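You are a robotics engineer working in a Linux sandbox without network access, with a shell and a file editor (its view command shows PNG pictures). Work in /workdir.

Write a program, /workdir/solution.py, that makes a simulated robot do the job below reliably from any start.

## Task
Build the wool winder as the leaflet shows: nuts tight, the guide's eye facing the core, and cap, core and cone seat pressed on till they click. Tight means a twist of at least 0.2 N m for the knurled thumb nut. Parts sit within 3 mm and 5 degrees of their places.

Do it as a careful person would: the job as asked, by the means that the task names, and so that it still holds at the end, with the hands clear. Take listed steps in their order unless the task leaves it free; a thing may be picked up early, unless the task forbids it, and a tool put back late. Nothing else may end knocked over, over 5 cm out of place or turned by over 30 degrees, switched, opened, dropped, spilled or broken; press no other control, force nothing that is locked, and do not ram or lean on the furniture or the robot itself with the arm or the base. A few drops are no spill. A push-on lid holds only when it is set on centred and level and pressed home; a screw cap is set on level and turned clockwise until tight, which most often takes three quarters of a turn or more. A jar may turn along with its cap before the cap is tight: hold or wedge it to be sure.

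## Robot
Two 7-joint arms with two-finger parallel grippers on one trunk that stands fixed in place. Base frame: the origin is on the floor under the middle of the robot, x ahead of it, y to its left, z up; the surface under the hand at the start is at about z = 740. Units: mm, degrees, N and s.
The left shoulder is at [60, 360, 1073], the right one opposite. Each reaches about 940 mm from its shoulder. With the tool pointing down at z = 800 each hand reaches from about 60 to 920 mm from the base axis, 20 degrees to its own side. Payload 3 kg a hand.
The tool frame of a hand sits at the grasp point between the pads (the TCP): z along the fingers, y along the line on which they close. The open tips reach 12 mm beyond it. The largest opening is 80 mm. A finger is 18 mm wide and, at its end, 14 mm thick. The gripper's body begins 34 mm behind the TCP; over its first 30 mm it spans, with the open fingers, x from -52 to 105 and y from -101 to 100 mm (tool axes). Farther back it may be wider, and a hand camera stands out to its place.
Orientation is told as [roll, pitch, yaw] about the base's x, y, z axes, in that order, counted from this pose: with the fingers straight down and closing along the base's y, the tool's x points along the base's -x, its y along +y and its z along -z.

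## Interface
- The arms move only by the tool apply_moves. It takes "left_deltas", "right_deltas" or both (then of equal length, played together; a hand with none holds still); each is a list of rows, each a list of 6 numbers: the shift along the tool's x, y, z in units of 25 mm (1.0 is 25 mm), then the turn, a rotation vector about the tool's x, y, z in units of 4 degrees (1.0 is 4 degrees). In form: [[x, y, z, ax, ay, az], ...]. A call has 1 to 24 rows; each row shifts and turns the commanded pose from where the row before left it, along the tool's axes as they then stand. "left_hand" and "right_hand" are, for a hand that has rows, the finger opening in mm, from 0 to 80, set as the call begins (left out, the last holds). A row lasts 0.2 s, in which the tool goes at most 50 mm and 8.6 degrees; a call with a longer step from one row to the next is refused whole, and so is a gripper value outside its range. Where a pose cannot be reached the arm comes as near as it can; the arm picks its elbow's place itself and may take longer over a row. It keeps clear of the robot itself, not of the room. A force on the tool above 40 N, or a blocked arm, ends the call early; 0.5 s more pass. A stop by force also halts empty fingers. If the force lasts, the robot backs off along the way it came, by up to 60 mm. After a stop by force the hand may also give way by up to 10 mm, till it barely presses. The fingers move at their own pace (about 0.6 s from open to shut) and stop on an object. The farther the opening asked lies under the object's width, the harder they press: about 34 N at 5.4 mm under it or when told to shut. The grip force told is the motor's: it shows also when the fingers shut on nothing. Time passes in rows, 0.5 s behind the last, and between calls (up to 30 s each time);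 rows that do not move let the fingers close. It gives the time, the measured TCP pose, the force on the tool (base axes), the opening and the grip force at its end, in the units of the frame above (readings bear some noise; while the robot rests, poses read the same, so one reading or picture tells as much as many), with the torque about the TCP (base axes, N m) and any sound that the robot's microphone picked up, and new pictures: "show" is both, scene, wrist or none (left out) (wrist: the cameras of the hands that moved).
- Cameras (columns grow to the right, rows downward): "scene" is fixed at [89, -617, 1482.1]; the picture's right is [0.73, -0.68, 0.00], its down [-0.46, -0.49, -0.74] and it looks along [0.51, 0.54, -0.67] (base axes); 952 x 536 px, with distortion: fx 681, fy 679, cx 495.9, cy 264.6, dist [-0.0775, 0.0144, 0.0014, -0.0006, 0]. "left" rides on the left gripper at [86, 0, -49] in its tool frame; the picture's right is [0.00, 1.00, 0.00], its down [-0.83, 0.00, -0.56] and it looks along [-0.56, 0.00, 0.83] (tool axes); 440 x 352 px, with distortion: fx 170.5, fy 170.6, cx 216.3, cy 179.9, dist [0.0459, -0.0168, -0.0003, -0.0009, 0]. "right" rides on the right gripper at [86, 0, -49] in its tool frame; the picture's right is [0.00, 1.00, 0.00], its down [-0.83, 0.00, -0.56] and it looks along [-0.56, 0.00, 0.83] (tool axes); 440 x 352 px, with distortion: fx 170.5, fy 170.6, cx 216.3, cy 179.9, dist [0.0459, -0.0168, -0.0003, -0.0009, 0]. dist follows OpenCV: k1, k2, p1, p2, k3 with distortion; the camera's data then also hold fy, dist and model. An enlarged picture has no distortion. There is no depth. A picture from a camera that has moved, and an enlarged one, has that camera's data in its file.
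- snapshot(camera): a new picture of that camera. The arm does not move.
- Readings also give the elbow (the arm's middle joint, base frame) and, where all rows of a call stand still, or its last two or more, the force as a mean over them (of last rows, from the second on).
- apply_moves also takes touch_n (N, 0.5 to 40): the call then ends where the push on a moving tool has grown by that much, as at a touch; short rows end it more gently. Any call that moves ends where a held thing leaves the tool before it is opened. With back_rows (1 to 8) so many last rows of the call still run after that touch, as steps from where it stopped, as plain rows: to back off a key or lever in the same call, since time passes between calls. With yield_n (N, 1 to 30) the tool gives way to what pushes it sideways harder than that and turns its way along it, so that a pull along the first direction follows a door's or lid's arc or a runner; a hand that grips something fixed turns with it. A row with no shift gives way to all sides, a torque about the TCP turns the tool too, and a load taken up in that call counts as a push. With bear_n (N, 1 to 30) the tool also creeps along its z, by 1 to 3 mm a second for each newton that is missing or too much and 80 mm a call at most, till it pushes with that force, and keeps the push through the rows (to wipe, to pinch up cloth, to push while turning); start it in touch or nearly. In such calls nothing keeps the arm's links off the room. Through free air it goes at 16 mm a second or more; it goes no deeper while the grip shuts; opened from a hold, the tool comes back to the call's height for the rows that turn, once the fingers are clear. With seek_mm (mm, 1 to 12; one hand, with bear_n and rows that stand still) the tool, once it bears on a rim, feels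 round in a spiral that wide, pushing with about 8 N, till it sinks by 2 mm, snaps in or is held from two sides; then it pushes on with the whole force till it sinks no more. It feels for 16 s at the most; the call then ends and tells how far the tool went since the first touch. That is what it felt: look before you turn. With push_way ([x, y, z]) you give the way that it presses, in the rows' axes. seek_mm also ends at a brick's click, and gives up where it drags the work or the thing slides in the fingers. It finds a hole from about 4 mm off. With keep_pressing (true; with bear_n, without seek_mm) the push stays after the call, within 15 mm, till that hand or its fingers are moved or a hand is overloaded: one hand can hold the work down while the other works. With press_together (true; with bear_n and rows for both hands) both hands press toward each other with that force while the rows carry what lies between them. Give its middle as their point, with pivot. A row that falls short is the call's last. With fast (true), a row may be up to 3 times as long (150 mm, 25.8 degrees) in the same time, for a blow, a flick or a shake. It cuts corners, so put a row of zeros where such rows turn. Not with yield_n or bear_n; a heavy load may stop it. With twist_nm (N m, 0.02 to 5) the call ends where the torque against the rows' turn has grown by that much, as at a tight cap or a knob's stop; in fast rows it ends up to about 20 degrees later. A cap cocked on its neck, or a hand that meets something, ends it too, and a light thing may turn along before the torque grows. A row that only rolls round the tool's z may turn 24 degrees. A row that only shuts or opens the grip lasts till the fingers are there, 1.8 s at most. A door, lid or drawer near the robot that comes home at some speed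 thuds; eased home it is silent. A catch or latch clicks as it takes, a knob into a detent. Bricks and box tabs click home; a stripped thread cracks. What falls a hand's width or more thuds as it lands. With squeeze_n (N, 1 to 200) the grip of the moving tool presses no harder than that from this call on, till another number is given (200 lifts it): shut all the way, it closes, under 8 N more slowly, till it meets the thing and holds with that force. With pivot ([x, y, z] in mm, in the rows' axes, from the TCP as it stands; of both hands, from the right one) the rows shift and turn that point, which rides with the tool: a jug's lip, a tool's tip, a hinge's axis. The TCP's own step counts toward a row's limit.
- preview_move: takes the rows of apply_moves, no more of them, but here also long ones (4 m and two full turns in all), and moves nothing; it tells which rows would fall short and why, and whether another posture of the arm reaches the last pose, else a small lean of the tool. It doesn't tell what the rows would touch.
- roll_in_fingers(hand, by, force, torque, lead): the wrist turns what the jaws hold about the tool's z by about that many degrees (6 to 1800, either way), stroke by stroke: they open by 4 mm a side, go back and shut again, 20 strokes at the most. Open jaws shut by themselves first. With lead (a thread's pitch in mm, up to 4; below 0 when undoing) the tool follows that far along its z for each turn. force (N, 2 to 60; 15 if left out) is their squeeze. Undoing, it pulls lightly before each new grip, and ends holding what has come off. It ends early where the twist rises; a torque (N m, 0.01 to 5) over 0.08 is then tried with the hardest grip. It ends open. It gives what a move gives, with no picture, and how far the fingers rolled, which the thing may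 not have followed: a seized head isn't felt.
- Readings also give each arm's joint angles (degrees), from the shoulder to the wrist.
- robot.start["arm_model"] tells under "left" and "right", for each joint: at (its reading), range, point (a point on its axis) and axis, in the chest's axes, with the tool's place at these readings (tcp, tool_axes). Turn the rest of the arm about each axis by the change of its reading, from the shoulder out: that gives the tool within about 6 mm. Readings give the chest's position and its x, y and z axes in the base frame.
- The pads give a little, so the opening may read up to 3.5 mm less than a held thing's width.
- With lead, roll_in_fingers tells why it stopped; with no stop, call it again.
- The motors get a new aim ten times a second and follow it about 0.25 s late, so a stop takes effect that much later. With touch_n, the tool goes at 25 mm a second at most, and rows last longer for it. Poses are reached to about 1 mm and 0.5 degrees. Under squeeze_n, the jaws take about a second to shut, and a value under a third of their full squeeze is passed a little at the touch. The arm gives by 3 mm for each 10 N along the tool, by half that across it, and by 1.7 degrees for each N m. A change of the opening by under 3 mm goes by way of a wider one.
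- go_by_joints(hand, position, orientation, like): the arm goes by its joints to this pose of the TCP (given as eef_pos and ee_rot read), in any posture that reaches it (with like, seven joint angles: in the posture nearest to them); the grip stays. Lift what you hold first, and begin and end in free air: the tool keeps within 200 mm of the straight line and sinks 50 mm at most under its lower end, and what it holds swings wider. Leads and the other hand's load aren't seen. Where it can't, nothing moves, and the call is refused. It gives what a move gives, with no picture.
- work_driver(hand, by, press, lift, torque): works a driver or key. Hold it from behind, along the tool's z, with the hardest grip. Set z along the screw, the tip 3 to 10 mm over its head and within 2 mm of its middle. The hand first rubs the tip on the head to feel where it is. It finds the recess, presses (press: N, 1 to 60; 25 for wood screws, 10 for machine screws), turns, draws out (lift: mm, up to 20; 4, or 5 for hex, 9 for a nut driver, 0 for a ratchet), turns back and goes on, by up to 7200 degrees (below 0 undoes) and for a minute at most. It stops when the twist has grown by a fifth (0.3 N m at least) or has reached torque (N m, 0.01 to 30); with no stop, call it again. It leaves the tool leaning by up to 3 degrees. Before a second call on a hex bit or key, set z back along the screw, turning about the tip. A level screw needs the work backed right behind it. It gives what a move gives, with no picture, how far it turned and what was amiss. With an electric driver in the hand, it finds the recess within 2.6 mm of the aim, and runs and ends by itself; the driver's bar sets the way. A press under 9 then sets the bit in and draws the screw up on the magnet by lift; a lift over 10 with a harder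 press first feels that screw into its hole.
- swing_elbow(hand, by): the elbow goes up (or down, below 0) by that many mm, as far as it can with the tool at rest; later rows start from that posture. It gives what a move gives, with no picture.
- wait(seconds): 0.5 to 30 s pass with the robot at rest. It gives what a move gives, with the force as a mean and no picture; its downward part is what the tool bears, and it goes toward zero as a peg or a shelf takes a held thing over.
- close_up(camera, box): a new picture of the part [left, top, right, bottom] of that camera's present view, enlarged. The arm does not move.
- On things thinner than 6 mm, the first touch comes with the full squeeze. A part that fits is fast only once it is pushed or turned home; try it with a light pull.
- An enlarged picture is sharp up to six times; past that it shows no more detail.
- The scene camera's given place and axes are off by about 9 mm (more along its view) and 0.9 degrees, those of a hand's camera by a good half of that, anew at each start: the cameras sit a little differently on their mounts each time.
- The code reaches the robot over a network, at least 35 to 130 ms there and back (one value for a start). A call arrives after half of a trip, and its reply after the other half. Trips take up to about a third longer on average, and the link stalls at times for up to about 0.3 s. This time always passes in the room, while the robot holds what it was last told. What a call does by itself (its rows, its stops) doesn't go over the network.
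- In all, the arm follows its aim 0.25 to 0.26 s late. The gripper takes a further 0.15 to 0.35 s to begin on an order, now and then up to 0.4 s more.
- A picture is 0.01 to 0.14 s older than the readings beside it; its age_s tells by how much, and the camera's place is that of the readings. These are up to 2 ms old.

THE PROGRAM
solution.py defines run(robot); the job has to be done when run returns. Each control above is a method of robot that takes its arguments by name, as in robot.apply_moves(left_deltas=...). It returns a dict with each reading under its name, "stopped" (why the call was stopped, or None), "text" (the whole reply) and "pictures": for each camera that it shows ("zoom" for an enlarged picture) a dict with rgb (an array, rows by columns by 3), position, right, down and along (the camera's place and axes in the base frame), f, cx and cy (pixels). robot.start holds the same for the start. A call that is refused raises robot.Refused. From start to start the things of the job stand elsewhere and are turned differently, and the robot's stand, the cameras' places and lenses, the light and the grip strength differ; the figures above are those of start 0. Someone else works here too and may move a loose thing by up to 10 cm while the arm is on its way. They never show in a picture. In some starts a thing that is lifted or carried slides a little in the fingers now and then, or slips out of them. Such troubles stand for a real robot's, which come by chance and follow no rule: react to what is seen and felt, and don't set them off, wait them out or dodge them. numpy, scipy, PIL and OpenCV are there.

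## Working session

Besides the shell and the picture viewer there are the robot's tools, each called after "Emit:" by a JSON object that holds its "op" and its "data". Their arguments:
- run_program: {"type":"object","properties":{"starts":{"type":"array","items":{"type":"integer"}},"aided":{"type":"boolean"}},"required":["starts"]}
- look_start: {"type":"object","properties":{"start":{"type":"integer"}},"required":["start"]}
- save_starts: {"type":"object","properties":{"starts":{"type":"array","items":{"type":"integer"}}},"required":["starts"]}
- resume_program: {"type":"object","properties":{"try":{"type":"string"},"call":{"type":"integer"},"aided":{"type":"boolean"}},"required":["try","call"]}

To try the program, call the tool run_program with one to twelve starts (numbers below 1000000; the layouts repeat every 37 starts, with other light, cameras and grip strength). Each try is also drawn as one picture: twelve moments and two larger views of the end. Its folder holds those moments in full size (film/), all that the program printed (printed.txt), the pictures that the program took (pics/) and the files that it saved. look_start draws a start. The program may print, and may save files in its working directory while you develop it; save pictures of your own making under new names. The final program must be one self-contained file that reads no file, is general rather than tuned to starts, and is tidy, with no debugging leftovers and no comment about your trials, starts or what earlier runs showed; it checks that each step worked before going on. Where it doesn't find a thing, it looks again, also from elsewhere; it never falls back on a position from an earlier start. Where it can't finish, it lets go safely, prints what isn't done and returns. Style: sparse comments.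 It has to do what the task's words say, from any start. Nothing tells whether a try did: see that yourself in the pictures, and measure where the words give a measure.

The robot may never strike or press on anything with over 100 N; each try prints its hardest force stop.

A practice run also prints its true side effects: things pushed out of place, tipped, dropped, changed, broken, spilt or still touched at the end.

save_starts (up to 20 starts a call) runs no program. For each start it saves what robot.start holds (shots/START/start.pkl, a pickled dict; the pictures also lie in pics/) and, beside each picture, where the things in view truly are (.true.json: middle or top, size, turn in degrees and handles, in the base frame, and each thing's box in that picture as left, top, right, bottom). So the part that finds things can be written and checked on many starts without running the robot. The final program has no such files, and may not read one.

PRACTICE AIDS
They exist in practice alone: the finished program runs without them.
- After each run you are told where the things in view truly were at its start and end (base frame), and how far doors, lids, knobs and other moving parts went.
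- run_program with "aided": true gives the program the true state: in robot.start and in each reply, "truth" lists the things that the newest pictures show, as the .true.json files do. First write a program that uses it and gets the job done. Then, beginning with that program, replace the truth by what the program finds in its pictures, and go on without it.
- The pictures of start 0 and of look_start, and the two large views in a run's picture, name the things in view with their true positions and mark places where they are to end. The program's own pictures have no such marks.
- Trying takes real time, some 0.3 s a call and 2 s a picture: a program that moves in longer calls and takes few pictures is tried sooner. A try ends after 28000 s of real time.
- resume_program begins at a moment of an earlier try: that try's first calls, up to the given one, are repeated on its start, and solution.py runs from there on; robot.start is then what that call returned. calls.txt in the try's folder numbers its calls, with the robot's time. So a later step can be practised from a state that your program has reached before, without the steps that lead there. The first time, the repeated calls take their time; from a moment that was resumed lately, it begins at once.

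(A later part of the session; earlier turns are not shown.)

```bash
cd /workdir/dev && sed -n 1,330p m_job.py
```

```text
# ---------------------------------------------------------------- grips

Grips = namedtuple('Grips', 'p R width cost')
Move = namedtuple('Move', 'arm grip width goal seat then', defaults=(None, None, None))
LEANS = (0, 8, 16, 24, 32, 40, 48, 56, 65, 75, 90, 105, 120, 135, 150, 165, 180)
SLACK = 12.0
NUT_GRIP = 17.0
TIGHT = 0.23
ROCKING = (-12, 12)
PATIENCE = 14


@functools.lru_cache(None)
def grips_of(kind):
    """All the tool poses, in the part's frame, in which the pads hold it and nothing else meets it."""
    cloud, columns = thinned(kind.cloud, 4.5), []
    for rank, hold in enumerate(kind.holds):
        heights = np.arange(hold.z0 - 8, hold.z1 + 9, np.clip((hold.z1 - hold.z0) // 5, 1, 3))
        lean, z, off = (x.ravel() for x in np.meshgrid(np.unique(np.outer((1, -1), LEANS))[1:], heights, (0, 4, 7, 10)))
        R = Rotation.from_euler('y', lean[:, None], degrees=True).as_matrix() @ TOOL_DOWN
        p = np.c_[off * np.sign(lean), 0 * z, z]
        line = (at_height(np.zeros((40, 2)), 0) + np.outer(np.linspace(hold.z0, hold.z1, 40), UP) - p[:, None]) @ R
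        contact = ((abs(line[..., 0]) < 7.5) & (abs(line[..., 2] - 1.75) < 8.75)).mean(1) * (hold.z1 - hold.z0)
        cost = 1.5 * rank + np.maximum(min(hold.z1 - hold.z0, 13) - contact, 0) / 5 + off / 8
        cost -= 0.01 * (z - hold.z1) * np.cos(np.radians(lean))
        keep = (contact > 3.2) & ((off == 0) | (abs(abs(lean) - 90) < 70))
        p, R, cost, free = p[keep], R[keep], cost[keep], None
        for angle in hold.turns:
            at, Q = Pose([*hold.at, 0], rot_z(angle))(p), rot_z(angle) @ R
            if free is None or not kind.round:
                x, y, z = ((cloud - at[:, None]) @ Q).transpose(2, 0, 1)
                free = ~((abs(x) < 11) & (z < 13) & (abs(y) > hold.width / 2 + 1.2)
                         | (z < np.where(abs(x) < 26, -31, -42)) & (x > -60)).any(1)
                hiding = ((x > 25) & (z < -25) & (abs(y) < 12)).any(1)
            columns.append((at[free], Q[free], np.full(free.sum(), hold.width), (cost + 2 * hiding)[free]))
    return Grips(*map(np.concatenate, zip(*columns)))


def lean_of(R):
    return np.degrees(np.arccos(np.clip(-R[..., 2, 2], -1, 1)))


class Planner:
    """Chooses an arm and a grip with which a thing can be taken where it lies and let go at one of some goals."""

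    TIPS = np.array([(x, y, 12) for x in (-9, 9) for y in (-14, -1, 1, 14)], float)
    BODY = np.array([(x, y, -34) for x in (-22, 22) for y in (-100, -50, 0, 50, 100)] + [(115, 0, -44)], float)

    def __init__(self, world, thing):
        self.world, self.thing = world, thing
        self.grips, self.terrain = grips_of(thing.kind), world.terrain(thing)

    def costs(self, arm, pose, index, lean=58.0, give=0.0):
        p, R = pose(self.grips.p[index]), pose.R @ self.grips.R[index]
        cost = np.where(lean_of(R) < lean, (lean_of(R) / 18) ** 2 + arm.strain(p, R, give), np.inf)
        easy = np.isfinite(cost)
        tips = self.TIPS + np.sign(self.TIPS * [0, 1, 0]) * (self.grips.width[index][easy, None, None] + SLACK) / 2
        points = np.concatenate([tips, np.broadcast_to(self.BODY, (len(tips), *self.BODY.shape))], 1)
        gap = self.terrain.gap(points @ R[easy].transpose(0, 2, 1) + p[easy, None])
        cost[easy] += np.where(gap > 0.9, np.maximum(3 - gap, 0) / 3, np.inf)
        return cost, arm.posture(p, R)[1]

    def clear(self, tool, width, back):
        cloud = hand_cloud(min(width + SLACK, 80))
        return all(self.terrain.gap(backed(tool, by)(cloud)) > 0.9 for by in (0, back / 3, back))

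    def choose(self, arms, goals, lean=58.0, limit=99.0, give=0.0, start=None):
        """The cheapest move; goals are poses with their own costs."""
        grips, start, tried = self.grips, start or self.thing.pose, {}
        taking = [self.costs(arm, start, slice(None), give=give) for arm in arms]
        for bound in (1.5, 4.0, 30.0):
            rows = []
            for a, (arm, (cost, roll)) in enumerate(zip(arms, taking)):
                index = np.flatnonzero(cost + grips.cost < bound)
                here = arm.posture(arm.aim.p, arm.aim.R)[1]
                first = (cost + grips.cost + abs(roll - here) / 250)[index] + norm(arm.aim.p - start.p) / 1500
                for g, (goal, extra) in enumerate(goals):
                    last, end = self.costs(arm, goal, index, lean)
                    total = first + last + extra + abs(end - roll[index]) / 150
                    rows.append(np.c_[total, np.full((len(index), 2), (a, g)), index][total < limit])
            rows = np.vstack(rows)
            for total, *choice in rows[rows[:, 0].argsort()][:4000]:
                a, g, i = map(int, choice)
                if total > bound + 2.5:
                    break
                grip, width = Pose(grips.p[i], grips.R[i]), grips.width[i]
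                for key, tool in (((i,), start @ grip), ((i, g), goals[g][0] @ grip)):
                    if key not in tried:
                        tried[key] = self.clear(tool, width, 40)
                    if not tried[key]:
                        break
                else:
                    tools = [start @ grip, goals[g][0] @ grip]
                    if self.reaches(arms[a], tools, tried):
                        return Move(arms[a], grip.inv, width, goals[g][0])
        return None

    def choose_pair(self, arms):
        """A move in which one hand takes the thing and the other then takes it over, from its top."""
        grips, start, tried, options = self.grips, self.thing.pose, {}, []
        upright = np.flatnonzero(lean_of(grips.R) < 10)
        upright = upright[grips.cost[upright].argsort()][:400]
        for arm in arms:
            cost = self.costs(arm, start, slice(None))[0] + grips.cost
            order = cost.argsort()[:np.isfinite(cost).sum()]
            sorts = np.c_[grips.p[order, 2], grips.R[order, 2, 2], grips.R[order, 2, 0], grips.width[order]]
            for i in order[np.sort(np.unique(sorts.round(2), axis=0, return_index=True)[1])][:60]:
                first, width = Pose(grips.p[i], grips.R[i]), grips.width[i]
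                if self.clear(start @ first, width, 40):
                    cloud = first(np.r_[fingers(width).cloud(4), fingers(width).corners, PALM.cloud(20)])
                    for k in upright:
                        second = Pose(grips.p[k], grips.R[k])
                        bodies = fingers(grips.width[k]), fingers(grips.width[k] + SLACK), PALM
                        if all(body.distance(second.inv(cloud)).min() > 3.2 for body in bodies):
                            then = Move(self.world.other(arm), second.inv, grips.width[k])
                            options.append((cost[i] + grips.cost[k], Move(arm, first.inv, width, then=then)))
                            break
        return next((move for _, move in sorted(options, key=lambda option: option[0])
                     if self.reaches(move.arm, [start @ move.grip.inv], tried)), None)

    def place(self, arm, goals):
        """The cheapest goal for a thing that is held already."""
        options = []
        for goal, extra in goals:
            tool = goal @ arm.grip.inv
            cost = extra + arm.strain(tool.p, tool.R) + arm.effort(tool)
            if np.isfinite(cost) and self.clear(tool.raised(6), arm.held_width, 40):
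                options.append((cost, goal))
        return min(options, key=lambda option: option[0])[1] if options else None

    def reaches(self, arm, tools, tried):
        for tool in tools:
            key = (arm.side, *np.round(tool.p / 15), *np.round(tool.R.ravel() * 8))
            if key not in tried and (lean_of(tool.R) > 20 or arm.strain(tool.p, tool.R) > 1):
                self.world.park(self.world.other(arm))
                tried[key] = arm.would_reach(tool.raised(60), tool)
            if not tried.get(key, True):
                return False
        return True


# ---------------------------------------------------------------- the job

class Job:
    def __init__(self, robot):
        self.robot, self.world, self.seats = robot, World(robot), leaflet_steps()
        self.last_seen, self.tries = {}, 0
        self.failures = Trouble, robot.Refused, ValueError, cv2.error

    def seated(self, kind):
        return next(seat.thing for seat in self.seats if seat.kind is kind)

    def spot(self, seat):
        return self.world.base.pose @ Pose([*seat.at, seat.height])

    def turns(self, seat):
        """The first of the turns about the upright in which a part fits its seat, and the step between them."""
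        kind = seat.kind
        if kind not in KEYED:
            return 0, 15 if kind.round else kind.period
        mate, step = KEYED[kind]
        yaw = self.seated(mate).pose.yaw - self.world.base.pose.yaw
        return (180 - step * (0.5 + yaw / TOOTH[mate]) if kind in TOOTH else yaw), step

    def goals(self, seat):
        kind, (first, step) = seat.kind, self.turns(seat)
        poses = [self.spot(seat).raised(seat.drop) @ Pose(R=rot_z(first + a)) for a in range(0, 360, step)]
        if kind.flips and seat.thing is None:
            poses += [pose @ Pose(UP * kind.height, turn([180, 0, 0])) for pose in poses]
        return [(pose, (kind is CRANK) * angle_between(pose.R[:, 0], -self.world.base.pose.R[:, 0]) / 60)
                for pose in poses]

    def free_spots(self, thing, rest=None, tilts=(0,)):
        """Poses in which a thing could be let go on the bare table, where both arms reach."""
        kind, terrain = thing.kind, self.world.terrain(thing)
        if kind is COVER:
            stand = self.world.parts(STAND)[0].pose.raised(14)
            return [(stand @ Pose([u, 0, 0], rot_z(a)) @ flip, 0) for u, a in ((0, 0), (96, 180))
                    for flip in (Pose(), Pose(UP * kind.height, turn([180, 0, 0])))]
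        room = cv2.distanceTransform((terrain.near < TABLE + 1).view(np.uint8), cv2.DIST_L2, 3) * terrain.cell
        spots = at_height(list(itertools.product(range(380, 720, 20), range(-300, 301, 20))), TABLE)
        inside = [cv2.pointPolygonTest(np.float32(self.world.table), tuple(spot[:2]), True) for spot in spots]
        spare = np.minimum(room[terrain.cells(spots)], inside) - np.ptp(kind.corners, axis=0).max() / 2
        far = np.max([np.linalg.norm(spots - arm.shoulder, axis=1) for arm in self.world.arms], 0)
        cost = (np.maximum(55 - spare, 0) / 10 + np.maximum(far - 770, 0) / 15 + 99 * (spare < 12)
                + np.linalg.norm(spots - thing.centre, axis=1) / 400)
        goals = []
        for _ in range(3):
            i = cost.argmin()
            for yaw, tilt, flip in itertools.product(range(0, 360, 30), tilts, (0, 180)[:1 + kind.flips]):
                pose = kind.resting(rot_z(yaw) @ turn([0, tilt + flip, 0]) @ (kind.rests[0] if rest is None else rest))
                goals.append((pose.shifted((spots[i] - pose(kind.middle)) * [1, 1, 0]), cost[i] - cost.min()))
            cost[np.linalg.norm(spots - spots[i], axis=1) < 90] += 50
        return goals

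    # finding

    def forget(self, thing):
        self.last_seen[thing.kind] = thing.centre
        if thing.seat:
            thing.seat.thing, thing.seat.done = None, False
        self.world.things.remove(thing)

    def loose(self, kind):
        """A thing of this kind that is yet to be fitted."""
        world = self.world
        for effort in range(5):
            things = [thing for thing in world.parts() if thing.seat is None and kind in thing.scores]
            if things:
                return max(things, key=lambda thing: thing.scores[kind] - max(thing.scores.values())
                           - 0.001 * norm(thing.centre - world.base.centre) / 100)
            for thing in world.parts():
                if thing.seat is None and thing.kind in alikes(kind) and effort:
                    self.forget(thing)
            note('search', kind.name, effort)
            world.search(kind, self.last_seen.pop(kind, None), effort)
        raise Trouble(f'no {kind.name} is in sight')

    # taking and letting go

    def plan(self, thing, seat, arms):
        """A move straight to the seat or, failing that, to a spot from which it is easier."""
        planner = Planner(self.world, thing)
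        move = seat and planner.choose(arms, self.goals(seat), 1.0 if seat.finish == 'screw' else 34.0, 12.0)
        if move:
            return move._replace(seat=seat)
        kind, spots = thing.kind, self.free_spots(thing)
        rocking = self.free_spots(thing, tilts=ROCKING) if kind in (SPACER, CAP, SPRING, NUT) else spots
        return (planner.choose(arms, spots) or planner.choose(arms, spots, give=45.0) or planner.choose(arms, rocking)
                or planner.choose_pair(arms) or self.detour(planner, arms, rocking))

    def detour(self, planner, arms, upright):
        """A move that lays a fallen thing where it can be stood up."""
        thing = planner.thing
        rests = [turn([0, a, 0]) for a in (90, -90)] if thing.kind.round else [thing.pose.R]
        for pose, _ in (goal for rest in rests for goal in self.free_spots(thing, rest)):
            tilted = [pose.turned(pose.R[:, 1] * a, pose(thing.kind.middle)) for a in ROCKING * thing.kind.round]
            move = planner.choose(arms, [(pose, 0)] + [(goal.raised(1.5), 3) for goal in tilted])
            if move and planner.choose(self.world.arms, upright, start=pose):
                return move
        return planner.choose(arms, self.free_spots(thing, thing.pose.R))

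    def take(self, thing, seat=None):
        """Takes a thing for a seat; gives the move, or None if the thing turns out to be of another kind."""
        world, kind = self.world, seat.kind if seat else thing.kind
        for _ in range(3):
            if not world.lies_plainly(thing) and not thing.views and not world.study(thing):
                break
            if kind not in thing.scores:
                return None
            thing.kind = kind
            move = self.plan(thing, seat, world.arms)
            if move is None:
                break
            world.travel(move.arm, backed(thing.pose @ move.grip.inv, 42), max(move.width + SLACK + 8, 50))
            if world.examine(move.arm.look(thing.corners, 13), thing):
                move = thing.kind is kind and self.plan(thing, seat, [move.arm])
                if move:
                    return self.grasp(thing, move)
            elif thing.views or not world.study(thing):
                break
        self.forget(thing)
        raise Trouble(f'the {kind.name} could not be taken')

    def grasp(self, thing, move):
        arm, tool = move.arm, thing.pose @ move.grip.inv
        note('grasp', arm.side, thing.kind.name, 'tcp in part', move.grip.inv.p, 'lean', lean_of(tool.R), 'roll',
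             arm.posture(tool.p, tool.R), 'q7', arm.joints[6])
        if norm(tool.inv(arm.aim.p)[:2]) > 3 or norm(turn_of(tool.R.T @ arm.aim.R)) > 4:
            self.world.travel(arm, backed(tool, 42), move.width + SLACK)
        arm.rebase()
        arm.go(backed(tool, 28), move.width + SLACK, mm=14)
        thing.views, thing.taken_from = [], thing.pose
        self.close_on(thing, move)
        if thing.seat:
            thing.seat.thing, thing.seat.done, thing.seat = None, False, None
        return move

    def close_on(self, thing, move):
        arm, pose = move.arm, thing.pose
        tool = pose @ move.grip.inv
        if not arm.go(tool, mm=5, touch_n=12):
            if tool.inv(arm.pose.p)[2] < -1.5:
                raise Trouble(f'the fingers met something at the {thing.kind.name}')
            arm.go(backed(arm.pose, 1))
        arm.pause(opening=0, squeeze_n=200)
        note('  shut', arm.width, 'error', arm.pose.p - tool.p, 'force', arm.force)
        if not -3.5 < arm.width - move.width < 1.8:
            arm.pause(opening=move.width + SLACK)
            raise Trouble(f'the fingers did not get the {thing.kind.name}')
        arm.load, arm.held_width = thing, arm.width
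        arm.grip = move.grip.shifted((arm.pose.inv(pose.p) - move.grip.p) * [1, 0, 1])

    def feel_load(self, arm, view):
        """Fits how the load sits in the fingers."""
        kind, tool = arm.load.kind, view.hand[1]
        pose = tool @ arm.grip
        self.world.shade([view], arm.load)
        fits = []
        for poses, radius in (([pose], 2.5), ([pose.turned(tool.R[:, 1] * a, tool.p) for a in range(-24, 25, 4)], 9.0)):
            start = snap(view, kind, poses, radius, tool.R.T[::2])
            found = refine([view], kind, start, (2, 0.25, 0.8, 0.3, 1.2, 1.5 if kind.round else 0.7), tool.R)
            fits.append((support([view], kind, found) - 0.06 * len(fits), found))
        fit, found = max(fits, key=lambda entry: entry[0])
        note('  load', [round(float(f), 2) for f, _ in fits], (found(kind.middle) - pose(kind.middle)) @ tool.R,
             turn_of(found.R @ pose.R.T) @ tool.R)
        if fit > 0.3 * kind.clarity:
            arm.grip, arm.load.pose = tool.inv @ found, found

    def bring(self, arm, pose):
        """Moves the load to a pose nearby, making up for what the arm lacks."""
        tool = pose @ arm.grip.inv
        arm.go(tool, mm=20)
        for _ in range(2):
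            if norm((arm.pose.p - tool.p)[:2]) > 0.45 or norm(turn_of(tool.R.T @ arm.pose.R)) > 0.5:
                arm.rebase()
                arm.go(tool)

    def lower(self, arm, height, force=7.0):
        """Lowers the load's middle to a height or till it touches; gives how much is left."""
        arm.go(arm.aim.raised(height - arm.load.centre[2]), mm=4, touch_n=force)
        return arm.load.centre[2] - height

    def let_go(self, arm, back=42.0):
        arm.load = None
        arm.pause(opening=arm.held_width + SLACK)
        arm.go(backed(arm.pose, back), mm=20)
```

```bash
cd /workdir/dev && sed -n 330,660p m_job.py
```

```text
    def set_down(self, arm, goal=None):
        thing = arm.load
        goal = goal or Planner(self.world, thing).place(arm, self.free_spots(thing)) or thing.taken_from
        self.world.travel(arm, goal.raised(15) @ arm.grip.inv)
        self.feel_load(arm, arm.look(thing.corners))
        self.bring(arm, goal.raised(10))
        left = self.lower(arm, goal(thing.kind.middle)[2] - 4, 4.0)
        note('set down', thing.kind.name, left - 4, thing.centre)
        self.let_go(arm)
        thing.pose = goal.shifted((thing.centre - goal(thing.kind.middle)) * [1, 1, 0])

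    def meet(self, arm, seconds, opening, apart=0.0):
        """Brings the hands face to face over the table; seconds are the other one's choices in this one's frame."""
        world, other, terrain, options = self.world, self.world.other(arm), self.world.terrain(), []
        for second in seconds:
            cloud = thinned(np.r_[hand_cloud(arm.width), arm.grip(arm.load.kind.cloud), second(hand_cloud(80))], 11)
            facing = swing(unit(UP - second.axis), [0, -arm.sign, 0])
            for x, y, spin in itertools.product((430, 500, 570), (-100, 0, 100), range(0, 360, 30)):
                tool = Pose([x, y, TABLE], turn([0, spin, 0]) @ facing)
                tool = tool.raised(20 - terrain.gap(tool(cloud), True))
                tools = (tool, backed(tool @ second, apart))
                cost = sum(20 * hand.strain(pose.p, pose.R) + 12 * hand.effort(pose) + lean_of(pose.R)
                           for hand, pose in zip((arm, other), tools))
                options.append((cost + tool.p[2], tools))
        for cost, (tool, second) in sorted(options, key=lambda option: option[0])[:40]:
            if np.isfinite(cost) and arm.would_reach(tool) and other.would_reach(backed(second, 60), second):
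                note('meeting', tool.p, tool.axis, tool.R[:, 0], second.p, second.axis, second.R[:, 0])
                world.travel(other, backed(second, 60 * bool(apart)), opening, alone=False)
                return world.travel(arm, tool, alone=False)
        raise Trouble('the hands cannot meet')

    def hand_over(self, giver, move):
        """Turns a thing over by passing it to the other hand."""
        thing, taker = giver.load, move.arm
        self.meet(giver, [giver.grip @ move.grip.inv], move.width + SLACK, 40)
        self.feel_load(giver, giver.look(thing.corners))
        taker.rebase()
        taker.go(backed(thing.pose @ move.grip.inv, 28), mm=14)
        self.close_on(thing, move)
        self.let_go(giver, 90)

    # fitting

    def aim(self, arm, seat, goal, check=True):
        """Looks past the load at its seat and the parts there, and gives the pose in which it will fit."""
        world, thing, kind = self.world, arm.load, seat.kind
        tool = goal.raised(seat.entry + 11 - seat.height - seat.drop) @ arm.grip.inv
        way, spare = (world.base.pose.R[:, 1], 50) if kind is COVER else (unit(tool.R[:, 0] * [1, 1, 0]), 16)
        aside = tool.shifted(-way * (((goal(kind.corners) - goal.p) @ way).max() + spare))
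        usable = np.isfinite(arm.strain(aside.p, aside.R)) and world.terrain().gap(
            aside(np.r_[hand_cloud(arm.width), arm.grip(kind.cloud)])) > 4
        world.travel(arm, aside if usable else tool)
        beneath = [other for other in self.seats if other.thing and not self.locked(other) and seat.covers(other)
                   and (kind is COVER or other.at == seat.at)]
        top = self.spot(seat).raised(seat.entry - seat.height).p
        view = arm.look(np.r_[thing.corners, [top, top - 25 * UP] + [other.thing.centre for other in beneath]], 14)
        self.feel_load(arm, view)
        shift = np.zeros(3)
        if usable:
            world.shade([view], Thing(CAP, Pose(top)), [world.base])
            shift = refine([view], BASE, arm.base, (0.7, 0.7, 0.01, 0.001, 0.001, 0.001)).p - arm.base.p
        note('  base shift', usable, shift)
        if kind in KEYED:
            self.verify(view, self.seated(KEYED[kind][0]))
        doubtful = [other for other in beneath if check and self.verify(view, other.thing) is False]
        if doubtful:
            self.inspect(doubtful)
            return self.aim(arm, seat, goal, False)
        return self.nearest(seat, thing.pose).shifted(shift + arm.base.p - world.base.pose.p)

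    def nearest(self, seat, pose):
        goal = min((goal for goal, _ in self.goals(seat)), key=lambda goal: norm(turn_of(goal.R.T @ pose.R)))
        free = seat.kind.round and seat.kind not in KEYED
        return Pose(goal.p, swing(pose.axis, goal.axis) @ pose.R) if free else goal

    def verify(self, view, thing):
        """Whether a picture shows a thing on its seat; None if it cannot tell."""
        kind = thing.kind
        view.blockers = []
        whole = len(Edges(view, kind.shape, thing.pose).points)
        self.world.shade([view], thing)
        if len(Edges(view, kind.shape, thing.pose).points) < max(20, 0.3 * whole):
            return None
        start = snap(view, kind, spins(kind, thing.pose, 1.5) if kind.round else spins(kind, thing.pose, 2, 20), 1.5)
        pose = refine([view], kind, start, (0.7, 0.7, 0.7, 0.2, 0.2, 3))
        fit = support([view], kind, pose)
        note('  verify', kind.name, fit, pose.p - thing.pose.p, 'turn', wrap(pose.yaw - thing.pose.yaw))
        if fit > 0.35 * kind.clarity:
            thing.pose = Pose(thing.pose.p, rot_z(pose.yaw - thing.pose.yaw) @ thing.pose.R)
        return fit > 0.35 * kind.clarity

    def insert(self, arm, seat, goal):
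        thing, kind = arm.load, seat.kind
        middle = goal(kind.middle)[2]
        self.bring(arm, goal.raised(seat.entry + 5 - seat.height - seat.drop))
        depth = {'screw': 7.0, 'press': 6.0}.get(seat.finish, 2.0)
        step = KEYED[kind][1] if kind in KEYED else 0
        wiggles = iter(step * np.array([0.15, -0.3, 0.45, -0.6]))
        for _ in range(8):
            left = self.lower(arm, middle - 1.5 * (not seat.drop)) - 1.5 * (not seat.drop)
            note('  lowered', left, 'force', arm.force, 'off', (thing.pose.p - goal.p)[:2])
            if left < depth:
                return
            self.seek(arm)
            before, left = left, thing.centre[2] - middle
            note('  sought', left, 'force', arm.force, 'off', (thing.pose.p - goal.p)[:2], arm.text.split('\n')[0][:150])
            if left < depth:
                return
            if left > before - 1.5:
                angle = next(wiggles, None) if step and left < 14 else None
                if angle is None:
                    break
                arm.go([arm.pose.raised(3), goal.raised(left + 3).turned(UP * (wrap(thing.pose.yaw - goal.yaw) + angle))
                        @ arm.grip.inv])
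        arm.go(arm.pose.raised(seat.entry + 12 - seat.height - left), mm=10)
        raise Trouble(f'the {kind.name} did not go on')

    def seek(self, arm):
        down = arm.aim.R.T @ -UP
        arm.pause(2, bear_n=10, seek_mm=4, **({'push_way': down.tolist()} if down[2] < 0.999 else {}))

    def fit(self, seat):
        thing = self.loose(seat.kind)
        move = self.take(thing, seat)
        if move is None:
            return
        arm, goal = move.arm, move.goal
        if move.then:
            self.hand_over(arm, move.then)
            arm = move.then.arm
            goal = Planner(self.world, thing).place(arm, self.goals(seat)) if seat.kind is GUIDE else None
        if not goal or not (move.seat or move.then):
            return self.set_down(arm, goal)
        if seat.kind is PLATTER:
            self.read_socket(arm)
            goal = self.nearest(seat, goal @ move.grip.inv @ arm.grip)
        goal = self.aim(arm, seat, goal)
        clicks = arm.clicks
        self.insert(arm, seat, goal)
        above = thing.centre[2] - goal(seat.kind.middle)[2] if seat.finish else -seat.drop
        turned = wrap(thing.pose.yaw - goal.yaw) * seat.kind.round
        self.let_go(arm)
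        thing.pose, thing.seat, seat.thing = goal.raised(above).turned(UP * turned), seat, thing
        seat.done = seat.finish is None or seat.finish == 'press' and arm.clicks > clicks
        if not self.verify(arm.look(thing.corners), thing):
            self.inspect([seat])

    def inspect(self, seats):
        """Looks, from several sides if need be, whether the parts on these seats are there."""
        views = []
        for thing in [seat.thing for seat in seats if seat.thing]:
            verdicts, own = [self.verify(view, thing) for view in views if view.scale(thing.centre) > 2.5], []
            while not any(verdicts) and len(own) < (3 if False in verdicts else 1):
                own.append(self.world.visit(thing.centre, 160, 60, seen_from=own, pitches=(20, 35, 0), thing=thing))
                verdicts.append(self.verify(own[-1], thing))
            views += own
            if not any(verdicts) and False in verdicts:
                self.forget(thing)
                raise Trouble(f'the {thing.kind.name} is not on its seat')

    def read_socket(self, arm):
        """Shows the platter's underside to the other hand, to learn how its hexagon is turned."""
        other, thing, upright = self.world.other(arm), arm.load, arm.aim
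        turns = [arm.grip.R @ rot_z(a) @ turn([0, 16, 0]) for a in range(0, 360, 90)]
        self.meet(arm, [Pose(arm.grip.p - R @ (170 * LENS.axis + LENS.p), R) for R in turns], 80)
        view = other.look(thing.corners, 6)
        pose = refine([view], PLATTER, snap(view, PLATTER, [thing.pose], 8.0, view.pose.R.T[:2]), (2, 2, 2, 3, 3, 3))
        turns = spins(SOCKET_RIM, pose, 1.0)
        fits = [support([view], SOCKET_RIM, snap(view, SOCKET_RIM, [p], 1.0, view.pose.R.T[:2])) for p in turns]
        pose = refine([view], SOCKET_RIM, turns[int(np.argmax(fits))], (1, 1, 1, 2, 2, 2))
        note('socket', support([view], PLATTER, pose), max(fits), np.median(fits), pose.p - thing.pose.p)
        arm.grip = arm.grip @ Pose(R=rot_z((thing.pose.inv @ pose).yaw))
        self.world.park(other)
        self.world.travel(arm, Pose(arm.aim.p, upright.R))

    def press(self, seat):
        """Presses a part home with the shut fingertips."""
        world, thing = self.world, seat.thing
        home, terrain, options = self.spot(seat).p, world.terrain(thing), []
        top = home + UP * (thing.kind.height + 12)
        for arm, yaw in itertools.product(world.arms, range(0, 360, 15)):
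            tool = pointing_down(top, yaw)
            if terrain.gap(tool(hand_cloud(10))) > 4:
                options.append((arm.strain(tool.p, tool.R) + arm.effort(tool), arm, tool))
        _, arm, tool = min(options, key=lambda option: option[0])
        world.travel(arm, tool.raised(thing.pose.p[2] - home[2] + 8))
        arm.pause(opening=0)
        clicks = arm.clicks
        for force in (30, 38):
            arm.go(tool.raised(-14), mm=1.5, touch_n=force)
            note('  pressed', arm.pose.p[2] - top[2], arm.force, [x for x in arm.text.split('\n') if 'heard' in x])
            arm.go(tool.raised(30), mm=20)
            if arm.clicks > clicks:
                thing.pose, seat.done = Pose(home, thing.pose.R), True
                return
        raise Trouble(f'the {thing.kind.name} did not click')

    def sweep(self, seat):
        """The arm that can turn farthest on a nut in one stroke, and the turns between which it can."""
        terrain, options, yaws = self.world.terrain(), [], np.arange(-180, 180, 4)
        tools = [pointing_down(self.spot(seat).p + UP * NUT_GRIP, yaw) for yaw in yaws]
        clear = np.array([terrain.gap(np.r_[tool.shifted((5, 5, 0))(HAND_CLOUD), tool.shifted((-5, 5, 0))(HAND_CLOUD),
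                                            tool.shifted((0, -7, 0))(HAND_CLOUD)]) > 4 for tool in tools])
        for arm in self.world.arms:
            free = clear & (arm.strain(*stacked(tools)) < 2.2)
            for ok, run in itertools.groupby((arm.sign * arm.posture(*stacked(tools))[1]).argsort(), free.__getitem__):
                run = list(run)
                if ok:
                    options.append((4 * len(run) - 4 - 12 * arm.effort(tools[run[-1]]), arm, yaws[run[-1]], 4 * len(run) - 4))
        return max(options, key=lambda option: option[0])[1:]

    def screw(self, seat):
        """Runs a nut down in long strokes with a light grip, then tightens it."""
        thing, (arm, yaw, span) = seat.thing, self.sweep(seat)
        note('screw', arm.side, yaw, span, thing.pose.p - self.spot(seat).p)
        width = NUT.holds[0].width
        tool = pointing_down(thing.pose.p + UP * NUT_GRIP, yaw)
        self.world.travel(arm, tool.raised(25), width + SLACK)
        arm.go(tool, mm=5, touch_n=10)
        for _ in range(int(3900 / span)):
            arm.pause(opening=0, squeeze_n=12)
            arm.go(arm.aim.raised(-span / 360))
            start = arm.pose
            running = arm.roll(span, twist_nm=0.1)
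            turned = wrap(start.yaw - arm.pose.yaw - 170) + 170
            note('  stroke', turned, 'z', arm.pose.p[2] - TABLE - NUT_GRIP, 'w', arm.width, arm.force, arm.torque, arm.stopped)
            arm.pause(opening=width + 7)
            arm.roll(-turned)
            if not running:
                break
        tight = self.tighten(arm, span)
        arm.pause(opening=width + SLACK)
        arm.go(backed(arm.pose, 42), mm=20)
        if not tight:
            raise Trouble('the nut is not tight yet')
        thing.pose, seat.done = self.spot(seat), True

    @staticmethod
    def tighten(arm, span):
        """Turns with the hardest grip till the fingers slide; tells whether the twist was then enough."""
        arm.pause(opening=0, squeeze_n=200)
        arm.roll(40, 1.5, twist_nm=0.5)
        for _ in range(int((min(span, 110) - 40) / 5)):
            note('  torque', arm.pose.yaw, arm.force, arm.torque, arm.stopped)
            if arm.torque[2] > TIGHT:
                return True
            arm.roll(5, 1.3)
        return False

    def recover(self, trouble):
        """Frees the hands after a step that went wrong."""
        for arm in self.world.arms:
            arm.rebase()
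            if arm.load and isinstance(trouble, Slipped):
                thing, arm.load = arm.load, None
                self.forget(thing)
            if not arm.load and self.world.terrain().gap(arm.pose(hand_cloud(arm.width)), True) < 20:
                arm.go(backed(arm.pose, 45), mm=15)
        if isinstance(trouble, Blocked):
            for arm in self.world.arms:
                high = arm.pose.raised(max(TABLE + 270 - arm.pose.p[2], 0))
                arm.go([high, high.shifted((min(640 - high.p[0], 0), 0, 0))], mm=30)
                arm.unwind()

    def step(self):
        """Does the next thing that the job needs; tells whether there was any."""
        world = self.world
        holding = [arm for arm in world.arms if arm.load]
        seat = next((seat for seat in self.seats if not seat.done), None)
        wound = [arm for arm in world.arms if arm.wound and norm(arm.pose.p - arm.park.p) > 40]
        if not world.surveyed:
            world.survey(self.tries)
        elif holding:
            self.set_down(holding[0])
        elif wound:
            world.park(wound[0])
        elif seat is None:
            self.inspect([seat for seat in self.seats if not self.locked(seat)])
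            for arm in world.arms:
                world.park(arm)
            return False
        elif seat.thing:
            getattr(self, seat.finish)(seat)
        elif above := [other for other in self.seats if other.thing and other.covers(seat)]:
            move = self.take(above[-1].thing)
            self.set_down(move.arm, move.goal)
        else:
            self.fit(seat)
        return True

    def locked(self, seat):
        return any((other.finish == 'screw' and other.thing or other.finish and other.done)
                   and (other is seat or other.covers(seat)) for other in self.seats)

    def build(self):
        trouble, record = None, 0
        while self.tries < PATIENCE:
            try:
                if trouble:
                    self.recover(trouble)
                trouble = None
                if not self.step():
                    return
            except self.failures as error:
                trouble = error
                note('TROUBLE', repr(trouble), [(a.side, a.pose.p, a.stopped) for a in self.world.arms])
            done = sum(seat.done for seat in self.seats)
            self.tries, record = (0, done) if done > record else (self.tries + 1, record)
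        self.give_up(trouble)

    def give_up(self, trouble):
        with contextlib.suppress(*self.failures):
            self.recover(trouble)
        for arm in self.world.arms:
            with contextlib.suppress(*self.failures):
                if arm.load:
                    self.set_down(arm)
            with contextlib.suppress(*self.failures):
                if arm.load:
                    self.lower(arm, TABLE, 4.0)
                    self.let_go(arm)
                self.world.park(arm)
        left = [seat.kind.name for seat in self.seats if not seat.done]
        print(f'Stopped: {trouble or "too many steps"}. Not done:', ', '.join(left) or 'the last check')


def run(robot):
    Job(robot).build()
```

```bash
cd /workdir/dev && cat m_models.py; cat hook.py; cat exp2.py; cat build.py
```

```text
# ---------------------------------------------------------------- the winder's parts

TABLE = 740.0
PLATE = 12.0
STUD_1, AXLE_A, AXLE_B, AXLE_C, STUD_2 = (-55, 0), (0, 0), (60.7, 0), (97.3, 0), (151.2, 0)
PEG, TENSION_STUD, SOCKET = (231.6, 0), (186.3, -65.3), (97.3, -70.3)
BASE_OUTLINE = rectangle(-84.1, 265.8, -94.8, 44.3)
LABEL = rectangle(-58.9, 45.6, -84.5, -62.1)

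# where the fingers can close: a line from z0 to z1, the width there and the ways to close
Hold = namedtuple('Hold', 'z0 z1 width at turns', defaults=((0, 0), tuple(range(0, 360, 15))))


class Kind:
    def __init__(self, name, shape, colours='', holds=(), count=1, period=0, tone=(0, 9), flips=False,
                 clarity=1.0, step=3.5):
        self.name, self.shape, self.holds, self.count = name, shape, holds, count
        self.colours, self.trim = (names.split() for names in colours.partition('+')[::2])
        self.period, self.tone, self.flips, self.clarity = period, tone, flips, clarity
        self.round = period < 180
        self.corners, self.cloud = shape.corners, shape.cloud(step)
        self.middle = (self.corners.min(0) + self.corners.max(0)) / 2
        self.radius = np.linalg.norm(self.corners - self.middle, axis=1).max()
        self.height = self.corners[:, 2].max()
        sides = np.sort(np.ptp(self.corners, axis=0))
        self.areas = 0.6 * sides[0] * sides[1], sides[1] * sides[2]

    def resting(self, R, level=TABLE):
        return Pose([0, 0, level - (self.corners @ R[2]).min()], R)

    def rests(self):
        """The ways in which it can lie on a flat surface, the usual one first."""
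        weights = [ConvexHull(piece).volume for piece in self.shape.pieces]
        mass = np.average([piece.mean(0) for piece in self.shape.pieces], 0, weights)
        hull = ConvexHull(self.corners)
        ups = []
        for face, corners in zip(hull.equations, self.corners[hull.simplices]):
            foot = mass - face[:3] * (face[:3] @ mass + face[3])
            share = np.linalg.lstsq(np.r_[corners.T, [[1, 1, 1]]], np.r_[foot, 1], rcond=None)[0]
            up = np.array([np.hypot(*face[:2]), 0, -face[2]]) if self.round else -face[:3]
            if share.min() > -0.12 and all(angle_between(up, other) > 9 for other in ups):
                ups.append(up)
        return [swing(up, UP) for up in sorted(ups, key=lambda up: -up[2]) if not (self.flips and up[2] < -0.5)]


def tube(radius, height, bore):
    return Shape().drum(radius, 0, height).ring(bore, height, n=24)


def gear(teeth, tip, hub, hexagon):
    shape = Shape().solid(polygon(tip - 2, 24), 0, 10)
    for k in range(teeth):
        Q = rot_z(360 * k / teeth)
        for side in (1, -1):
            shape.line(Q @ [tip - 3.2, side * 1.58, 10], Q @ [tip - 0.3, side * 0.83, 10], 2)
        shape.line(Q @ [tip, -0.83, 10], Q @ [tip, 0.83, 10], 1)
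    if hexagon:
        return shape.drum(hub, 10, 32).prism(polygon(9.35, 6, phase=30), 32, 44).ring(4.05, 44, n=24)
    return shape.drum(hub, 10, 22).ring(4.05, 22, n=24)


def spring_shape():
    shape = tube(6.55, 17.6, 4.7)
    for k in range(5):
        shape.ring(6.55, 1.6 + 3.2 * k, n=18)
    return shape


def cover_shape():
    shape = Shape().prism(rectangle(-70.3, 166.4, -26.1, 26.1), 0, 6, 30)
    for at, r in ((STUD_1, 3.47), (AXLE_A, 11.57), (AXLE_B, 4.44), (AXLE_C, 11.57), (STUD_2, 3.47)):
        shape.ring(r, 6, at, 24)
    return shape


def crank_shape():
    knob = (44.3, 0)
    shape = tube(14.42, 23.9, 4.3).prism(rectangle(12, 51.6, -7.5, 7.5), 17.5, 23.2, 12)
    shape.cone(5.6, 23.2, 10, 32, knob, 3).cone(10, 32, 10, 56.1, knob)
    return shape.cone(10, 56.1, 8, 57.5, knob, 2).ring(8, 57.5, knob, 24)


def guide_shape():
    shape = Shape().prism(rectangle(-7.45, 7.45, -7.45, 7.45), 18.7, 47.3, 12).cone(2.4, 47.3, 2.4, 90, n=24)
    shape.solid(rectangle(-5, 5, -5, 5), 0, 18.7)
    eye, forward = np.array([0, 0, 103.5]), turn([90, 0, 0])
    for r in (13.6, 8.1):
        shape.points.append(at_height(polygon(r, 24), 0) @ forward.T + eye)
        shape.tangents.append(at_height(polygon(1, 24, phase=90), 0) @ forward.T)
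    outer, inner = polygon(13.3, 10), polygon(8.8, 10)
    for k in range(10):
        sector = np.array([outer[k - 1], outer[k], inner[k], inner[k - 1]])
        shape.pieces.append(np.r_[at_height(sector, -2.4), at_height(sector, 2.4)] @ forward.T + eye)
    return shape


def fittings_shape():
    shape = Shape().outline(LABEL, PLATE - 0.3, 20).solid(LABEL, PLATE - 1, PLATE - 0.6)
    for at, r, top in ((STUD_1, 3, 59.1), (AXLE_A, 4, 79.7), (AXLE_B, 4, 45.6), (AXLE_C, 4, 55.6),
                       (STUD_2, 3, 59.1), (PEG, 5, 25.2), (TENSION_STUD, 3, 75.1)):
        shape.cone(r, PLATE, r, top - 0.4, at, 12).ring(r - 1.15, top, at, 14)
    for at in (AXLE_A, AXLE_B, AXLE_C):
        shape.ring(6.85, 13.6, at, 20).solid(polygon(6.85, 10, at), PLATE, 13.4)
    shape.drum(10.9, PLATE, 23.7, TENSION_STUD).prism(rectangle(-11, 11, -11, 11) + SOCKET, PLATE, 29.6)
    shape.outline(rectangle(-5.35, 5.35, -5.35, 5.35) + SOCKET, 29.6)
    return shape.solid(rectangle(-108, -84, -39, -11), 0, 8).solid(rectangle(266, 290, -39, -11), 0, 8)


def rack_shape():
    shape = Shape().prism(rectangle(-30.1, 30.1, -20.3, 147), 0, 7, 20).prism(rectangle(-11, 11, -11, 11), 7, 25)
    shape.drum(2.4, 7, 20, (0, 39), 12).drum(3.65, 7, 28, (0, 80.5), 12)
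    return shape.prism(rectangle(-14, 14, 121, 130.5), 7, 24)


def stand_shape():
    shape = Shape().solid(rectangle(-28, 132, -5, 5), 0, 14)
    return shape.solid(rectangle(-34.5, -21.5, -35, 35), 0, 14).solid(rectangle(125.5, 138.5, -35, 35), 0, 14)


def leaflet_shape():
    shape = Shape()
    shape.pieces.append(np.r_[at_height(rectangle(-212, 212, -2, 200), 0),
                              at_height(rectangle(-212, 212, 130, 200), 275)])
    return shape


BLACK, GREY, WHITE = (0, 0.62), (0.35, 1.6), (0.7, 9)
WHITE_GEAR = Kind('white gear', gear(36, 37.85, 11, True), 'plain', [Hold(11, 32, 22)], period=60, tone=WHITE)
YELLOW_GEAR = Kind('yellow gear', gear(24, 25.8, 9, False), 'yellow', [Hold(11, 22, 18), Hold(0, 10, 51)],
                   period=15)
ORANGE_GEAR = Kind('orange gear', gear(12, 13.8, 11, True), 'red wood', [Hold(11, 32, 22), Hold(0, 10, 27)], period=60)
SPACER = Kind('spacer', tube(8, 25, 3.45), 'plain', [Hold(0, 25, 16)], 2, tone=BLACK, flips=True)
COVER = Kind('gear cover', cover_shape(), 'plain', [Hold(0, 6, 52.2, (u, 0), (0, 180)) for u in (48, 36, 64)],
             period=360, tone=WHITE, flips=True, step=5)
NUT = Kind('thumb nut', Shape().cone(7.6, 0, 7.6, 5.2, n=3).ring(7.6, 0).ring(3.1, 0, n=24).drum(13.35, 5.2, 16.2)
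           .ring(3.3, 16.2, n=24), 'plain', [Hold(5.2, 16.2, 26.5)], 3, tone=GREY)
CRANK = Kind('crank', crank_shape(), 'red + plain', [Hold(0, 24, 29), Hold(32, 56, 20, (44.3, 0))], period=360)
PLATTER = Kind('platter', Shape().drum(14.25, 0, 12.5).drum(26.9, 12.5, 20.85).drum(11.45, 20.85, 38.6)
               .cone(11.45, 38.6, 9.25, 41.3, n=2).ring(9.25, 41.3), 'plain',
               [Hold(22, 38.6, 23), Hold(0, 12, 28.5), Hold(12.5, 20.85, 54)], tone=BLACK)
CAP = Kind('axle cap', Shape().drum(8.95, 0, 13).cone(8.95, 13, 5, 16, n=3).ring(5, 16, n=24), 'plain',
           [Hold(0, 13, 18)], tone=BLACK)
CORE = Kind('core', Shape().drum(26, 0, 7.9).drum(16.9, 7.9, 20.1).cone(16.9, 20.1, 14.45, 80.4, n=20)
            .ring(14.45, 80.4).cone(14.45, 80.4, 12, 82, n=1), 'teal',
            [Hold(55, 80, 30), Hold(9, 40, 33.5), Hold(0, 7.9, 52)])
DISC = Kind('tension disc', Shape().solid(polygon(6, 12), 0, 9.05).drum(14, 1.2, 7.85).ring(3.55, 9.1, n=24),
            'plain', [Hold(1.2, 7.85, 28)], 2, tone=WHITE, flips=True)
SPRING = Kind('tension spring', spring_shape(), 'plain', [Hold(0, 17.6, 13)], tone=GREY, flips=True,
              clarity=0.7)
CONE = Kind('cone seat', Shape().drum(25, 0, 15.2).cone(25, 15.2, 23, 26.4, n=5).cone(23, 26.4, 14.45, 35.75, n=5)
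            .ring(14.45, 35.75), 'plain', [Hold(0, 18, 50)], tone=GREY, clarity=0.8)
GUIDE = Kind('yarn guide', guide_shape(), 'green + plain',
             [Hold(91, 116, 5.4, (0, 0), (0, 180)), Hold(19, 47, 15, (0, 0), (0, 90, 180, 270))], period=180)
SOCKET_RIM = Kind('socket', Shape().outline(polygon(9.75, 6, phase=30), 0, 14).solid(polygon(14, 6), 1, 2), period=60)
FITTINGS = fittings_shape()
BASE = Kind('base', fittings_shape().outline(BASE_OUTLINE, PLATE - 0.8, 60).solid(BASE_OUTLINE, 0, PLATE - 0.6),
            'blue', period=360, step=4)
RACK = Kind('rack', rack_shape(), 'wood', period=360, step=5)
STAND = Kind('stand', stand_shape(), 'wood', period=360, step=5)
LEAFLET = Kind('leaflet', leaflet_shape(), 'plain blue teal green red yellow wood', period=360, step=5)
WALL = Kind('wall', Shape().solid(rectangle(-950, 950, 200, 215), 699, 700), step=5)
PARTS = (WHITE_GEAR, YELLOW_GEAR, ORANGE_GEAR, SPACER, COVER, NUT, CRANK, PLATTER, CAP, CORE, DISC, SPRING, CONE,
         GUIDE)


def alikes(kind):
    return next((group for group in ((NUT, DISC), (SPACER, CAP, SPRING)) if kind in group), (kind,))


class Seat:
    """A part's place on the base: its height there, and the height at which it first meets the work."""

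    def __init__(self, kind, at, height, entry, finish=None, drop=0.0):
        self.kind, self.at, self.height, self.entry, self.finish, self.drop = kind, at, height, entry, finish, drop
        self.thing, self.done = None, False

    def covers(self, other):
        under_cover = other.at[1] == 0 and other.at != PEG
        return self.height > other.height and (self.at == other.at or other.height <= 37 <= self.height
                                               and under_cover and self.at[1] == 0)


def leaflet_steps():
    return [Seat(WHITE_GEAR, AXLE_A, 14, 79.7), Seat(YELLOW_GEAR, AXLE_B, 14, 45.6), Seat(ORANGE_GEAR, AXLE_C, 14, 55.6),
            Seat(SPACER, STUD_1, 12, 59.1), Seat(SPACER, STUD_2, 12, 59.1), Seat(COVER, AXLE_A, 37, 79.7),
            Seat(NUT, STUD_1, 43, 59.1, 'screw'), Seat(NUT, STUD_2, 43, 59.1, 'screw'),
            Seat(CRANK, AXLE_A, 46, 79.7), Seat(PLATTER, AXLE_C, 46, 58),
            Seat(CAP, AXLE_A, 70.5, 79.7, 'press'), Seat(CORE, AXLE_C, 67, 87.3, 'press'),
            Seat(DISC, TENSION_STUD, 24, 75.1, drop=6.5), Seat(DISC, TENSION_STUD, 33, 75.1),
            Seat(SPRING, TENSION_STUD, 42, 75.1), Seat(NUT, TENSION_STUD, 59.6, 75.1, 'screw'),
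            Seat(CONE, PEG, 12, 25.2, 'press'), Seat(GUIDE, SOCKET, 12, 29.6)]


# the gear whose turn decides how a part must be turned, and the part's step: a tooth or a side of the hexagon
KEYED = {YELLOW_GEAR: (WHITE_GEAR, 15), ORANGE_GEAR: (YELLOW_GEAR, 30), CRANK: (WHITE_GEAR, 60),
         PLATTER: (ORANGE_GEAR, 60)}
TOOTH = {WHITE_GEAR: 10, YELLOW_GEAR: 15, ORANGE_GEAR: 30}


# ---- development hook
import pickle as _pickle, time as _time, traceback as _tb
np.set_printoptions(precision=2, suppress=True, linewidth=200)
class _Logged:
    def __init__(s, robot):
        s._r, s.start, s.Refused, s.log, s.clock = robot, robot.start, robot.Refused, open('log.pkl', 'wb'), robot.start['clock']
        s.truth = {}
        s._put('start', {}, robot.start)
    def _put(s, name, k, r):
        r = dict(r)
        r['pictures'] = {n: {**p, 'rgb': cv2.imencode('.png', np.ascontiguousarray(p['rgb']))[1]} for n, p in (r.get('pictures') or {}).items()}
        _pickle.dump((name, k, r), s.log); s.log.flush()
    def __getattr__(s, name):
        def call(**k):
            r = getattr(s._r, name)(**k)
            s.clock = r.get('clock', s.clock); s.n = s.__dict__.get('n', 0) + 1
            s._put(name, k, r)
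            return r
        return call
_notes = open('notes.txt', 'w') if __name__ != 'sol' else None
def _fmt(w):
    if isinstance(w, (float, np.floating)): return round(float(w), 2)
    if isinstance(w, (tuple, list)): return '(' + ' '.join(str(_fmt(x)) for x in w) + ')'
    return w
def note(*words):
    print('[%d %.0fs]' % (ROBOT.__dict__.get('n', 0), ROBOT.clock), *map(_fmt, words), file=_notes, flush=True)
cv2.setNumThreads(1)
_KINDS = {k.name: k for k in PARTS + (BASE, LEAFLET, WALL, RACK, STAND)}
def _state(job):
    w = job.world; P = lambda p: p and (p.p, p.R)
    return dict(things=[(t.kind.name, P(t.pose), {k.name: v for k, v in t.scores.items()}, t.seat and job.seats.index(t.seat)) for t in w.things],
                done=[s.done for s in job.seats], table=w.table,
                arms=[(vars(a.camera), P(a.base), P(a.aim), P(a.pose), a.width, a.load and w.things.index(a.load), P(a.grip), a.held_width) for a in w.arms])
def _restore(job, st, live=False):
    w = job.world; P = lambda p: p and Pose(*p)
    w.things, w.table, w.surveyed = [], st['table'], True
    for name, pose, scores, seat in st['things']:
        t = Thing(_KINDS[name], P(pose)); t.scores = {_KINDS[k]: v for k, v in scores.items()}; w.things.append(t)
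        if seat is not None: t.seat = job.seats[seat]; t.seat.thing = t
    for s, d in zip(job.seats, st['done']): s.done = d
    w.base, w.rack = w.parts(BASE)[0], w.parts(RACK)[0]
    for a, (cam, base, aim, pose, width, load, grip, held) in zip(w.arms, st['arms']):
        vars(a.camera).update(cam); a.base = P(base)
        if not live: a.aim, a.pose, a.width = P(aim), P(pose), width
        a.load, a.grip, a.held_width = (None if load is None else w.things[load]), P(grip), held
def _saving(f):
    def g(self, *a, **k):
        if type(ROBOT).__name__ != 'Replay':
            _pickle.dump(_state(self), open('state_%d.pkl' % ROBOT.__dict__.get('n', 0), 'wb'))
        if f.__name__ != 'recover': note('==', f.__name__, a[0].kind.name)
        return f(self, *a, **k)
    return g
for _n in ('fit', 'press', 'screw', 'recover'): setattr(Job, _n, _saving(getattr(Job, _n)))
_run = run
def run(robot):
    global ROBOT
    ROBOT = robot if type(robot).__name__ == 'Replay' else _Logged(robot)
    t = _time.process_time()
    try:
        _run(ROBOT)
    except Exception:
        if type(robot).__name__ == 'Replay': raise
        note(_tb.format_exc()); print(_tb.format_exc()[-600:])
    print('cpu %.0f s, clock %.0f s' % (_time.process_time() - t, ROBOT.clock))
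import os
_start=int(os.getcwd().split('start')[-1])
_DROPS={1:[SPACER,CAP,SPRING,GUIDE],2:[ORANGE_GEAR,NUT,CORE,CONE],4:[YELLOW_GEAR,SPACER,CRANK,PLATTER],5:[WHITE_GEAR,COVER,CAP,DISC,GUIDE]}.get(_start%37,[])
_aim=Job.aim
def _dropping(self,arm,seat,goal,check=True):
    if seat.kind in _DROPS:
        _DROPS.remove(seat.kind);w=self.world;thing=arm.load
        kind=thing.kind
        if kind is COVER: thing.kind=WHITE_GEAR
        spot=self.free_spots(thing)[0][0].p;thing.kind=kind
        options=[]
        for yaw in range(0,360,20):
            tool=pointing_down(spot,yaw)@Pose(R=turn([0,50*(kind is not COVER),0]))
            tool=tool.raised(TABLE+22-tool(np.r_[hand_cloud(40),arm.grip(kind.cloud)])[:,2].min())
            gap=w.terrain().gap(tool(np.r_[hand_cloud(60),arm.grip(kind.cloud)]),True)
            options.append((arm.strain(tool.p,tool.R)+arm.effort(tool)+10*(gap<5),yaw,tool))
        w.travel(arm,min(options)[2]);note('DROP',kind.name,thing.centre)
        arm.play([[0.]*6]*3,arm.held_width+25) if setattr(arm,'load',None) is None else 0
        arm.load=thing
        raise Slipped('dropped on purpose')
    return _aim(self,arm,seat,goal,check)
Job.aim=_dropping
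import os,sys
D='/workdir/dev/'
def source(): return ''.join(open(D+f'm_{m}.py').read() for m in('geo','models','vision','arm','world','job') if os.path.exists(D+f'm_{m}.py'))
if __name__=='__main__':
    s=source();open(D+'sol.py','w').write(s)
    extra=''.join(open(D+a).read() for a in sys.argv[1:])
    open('/workdir/solution.py','w').write(s+extra);print(len(s.split('\n')),'lines')
```

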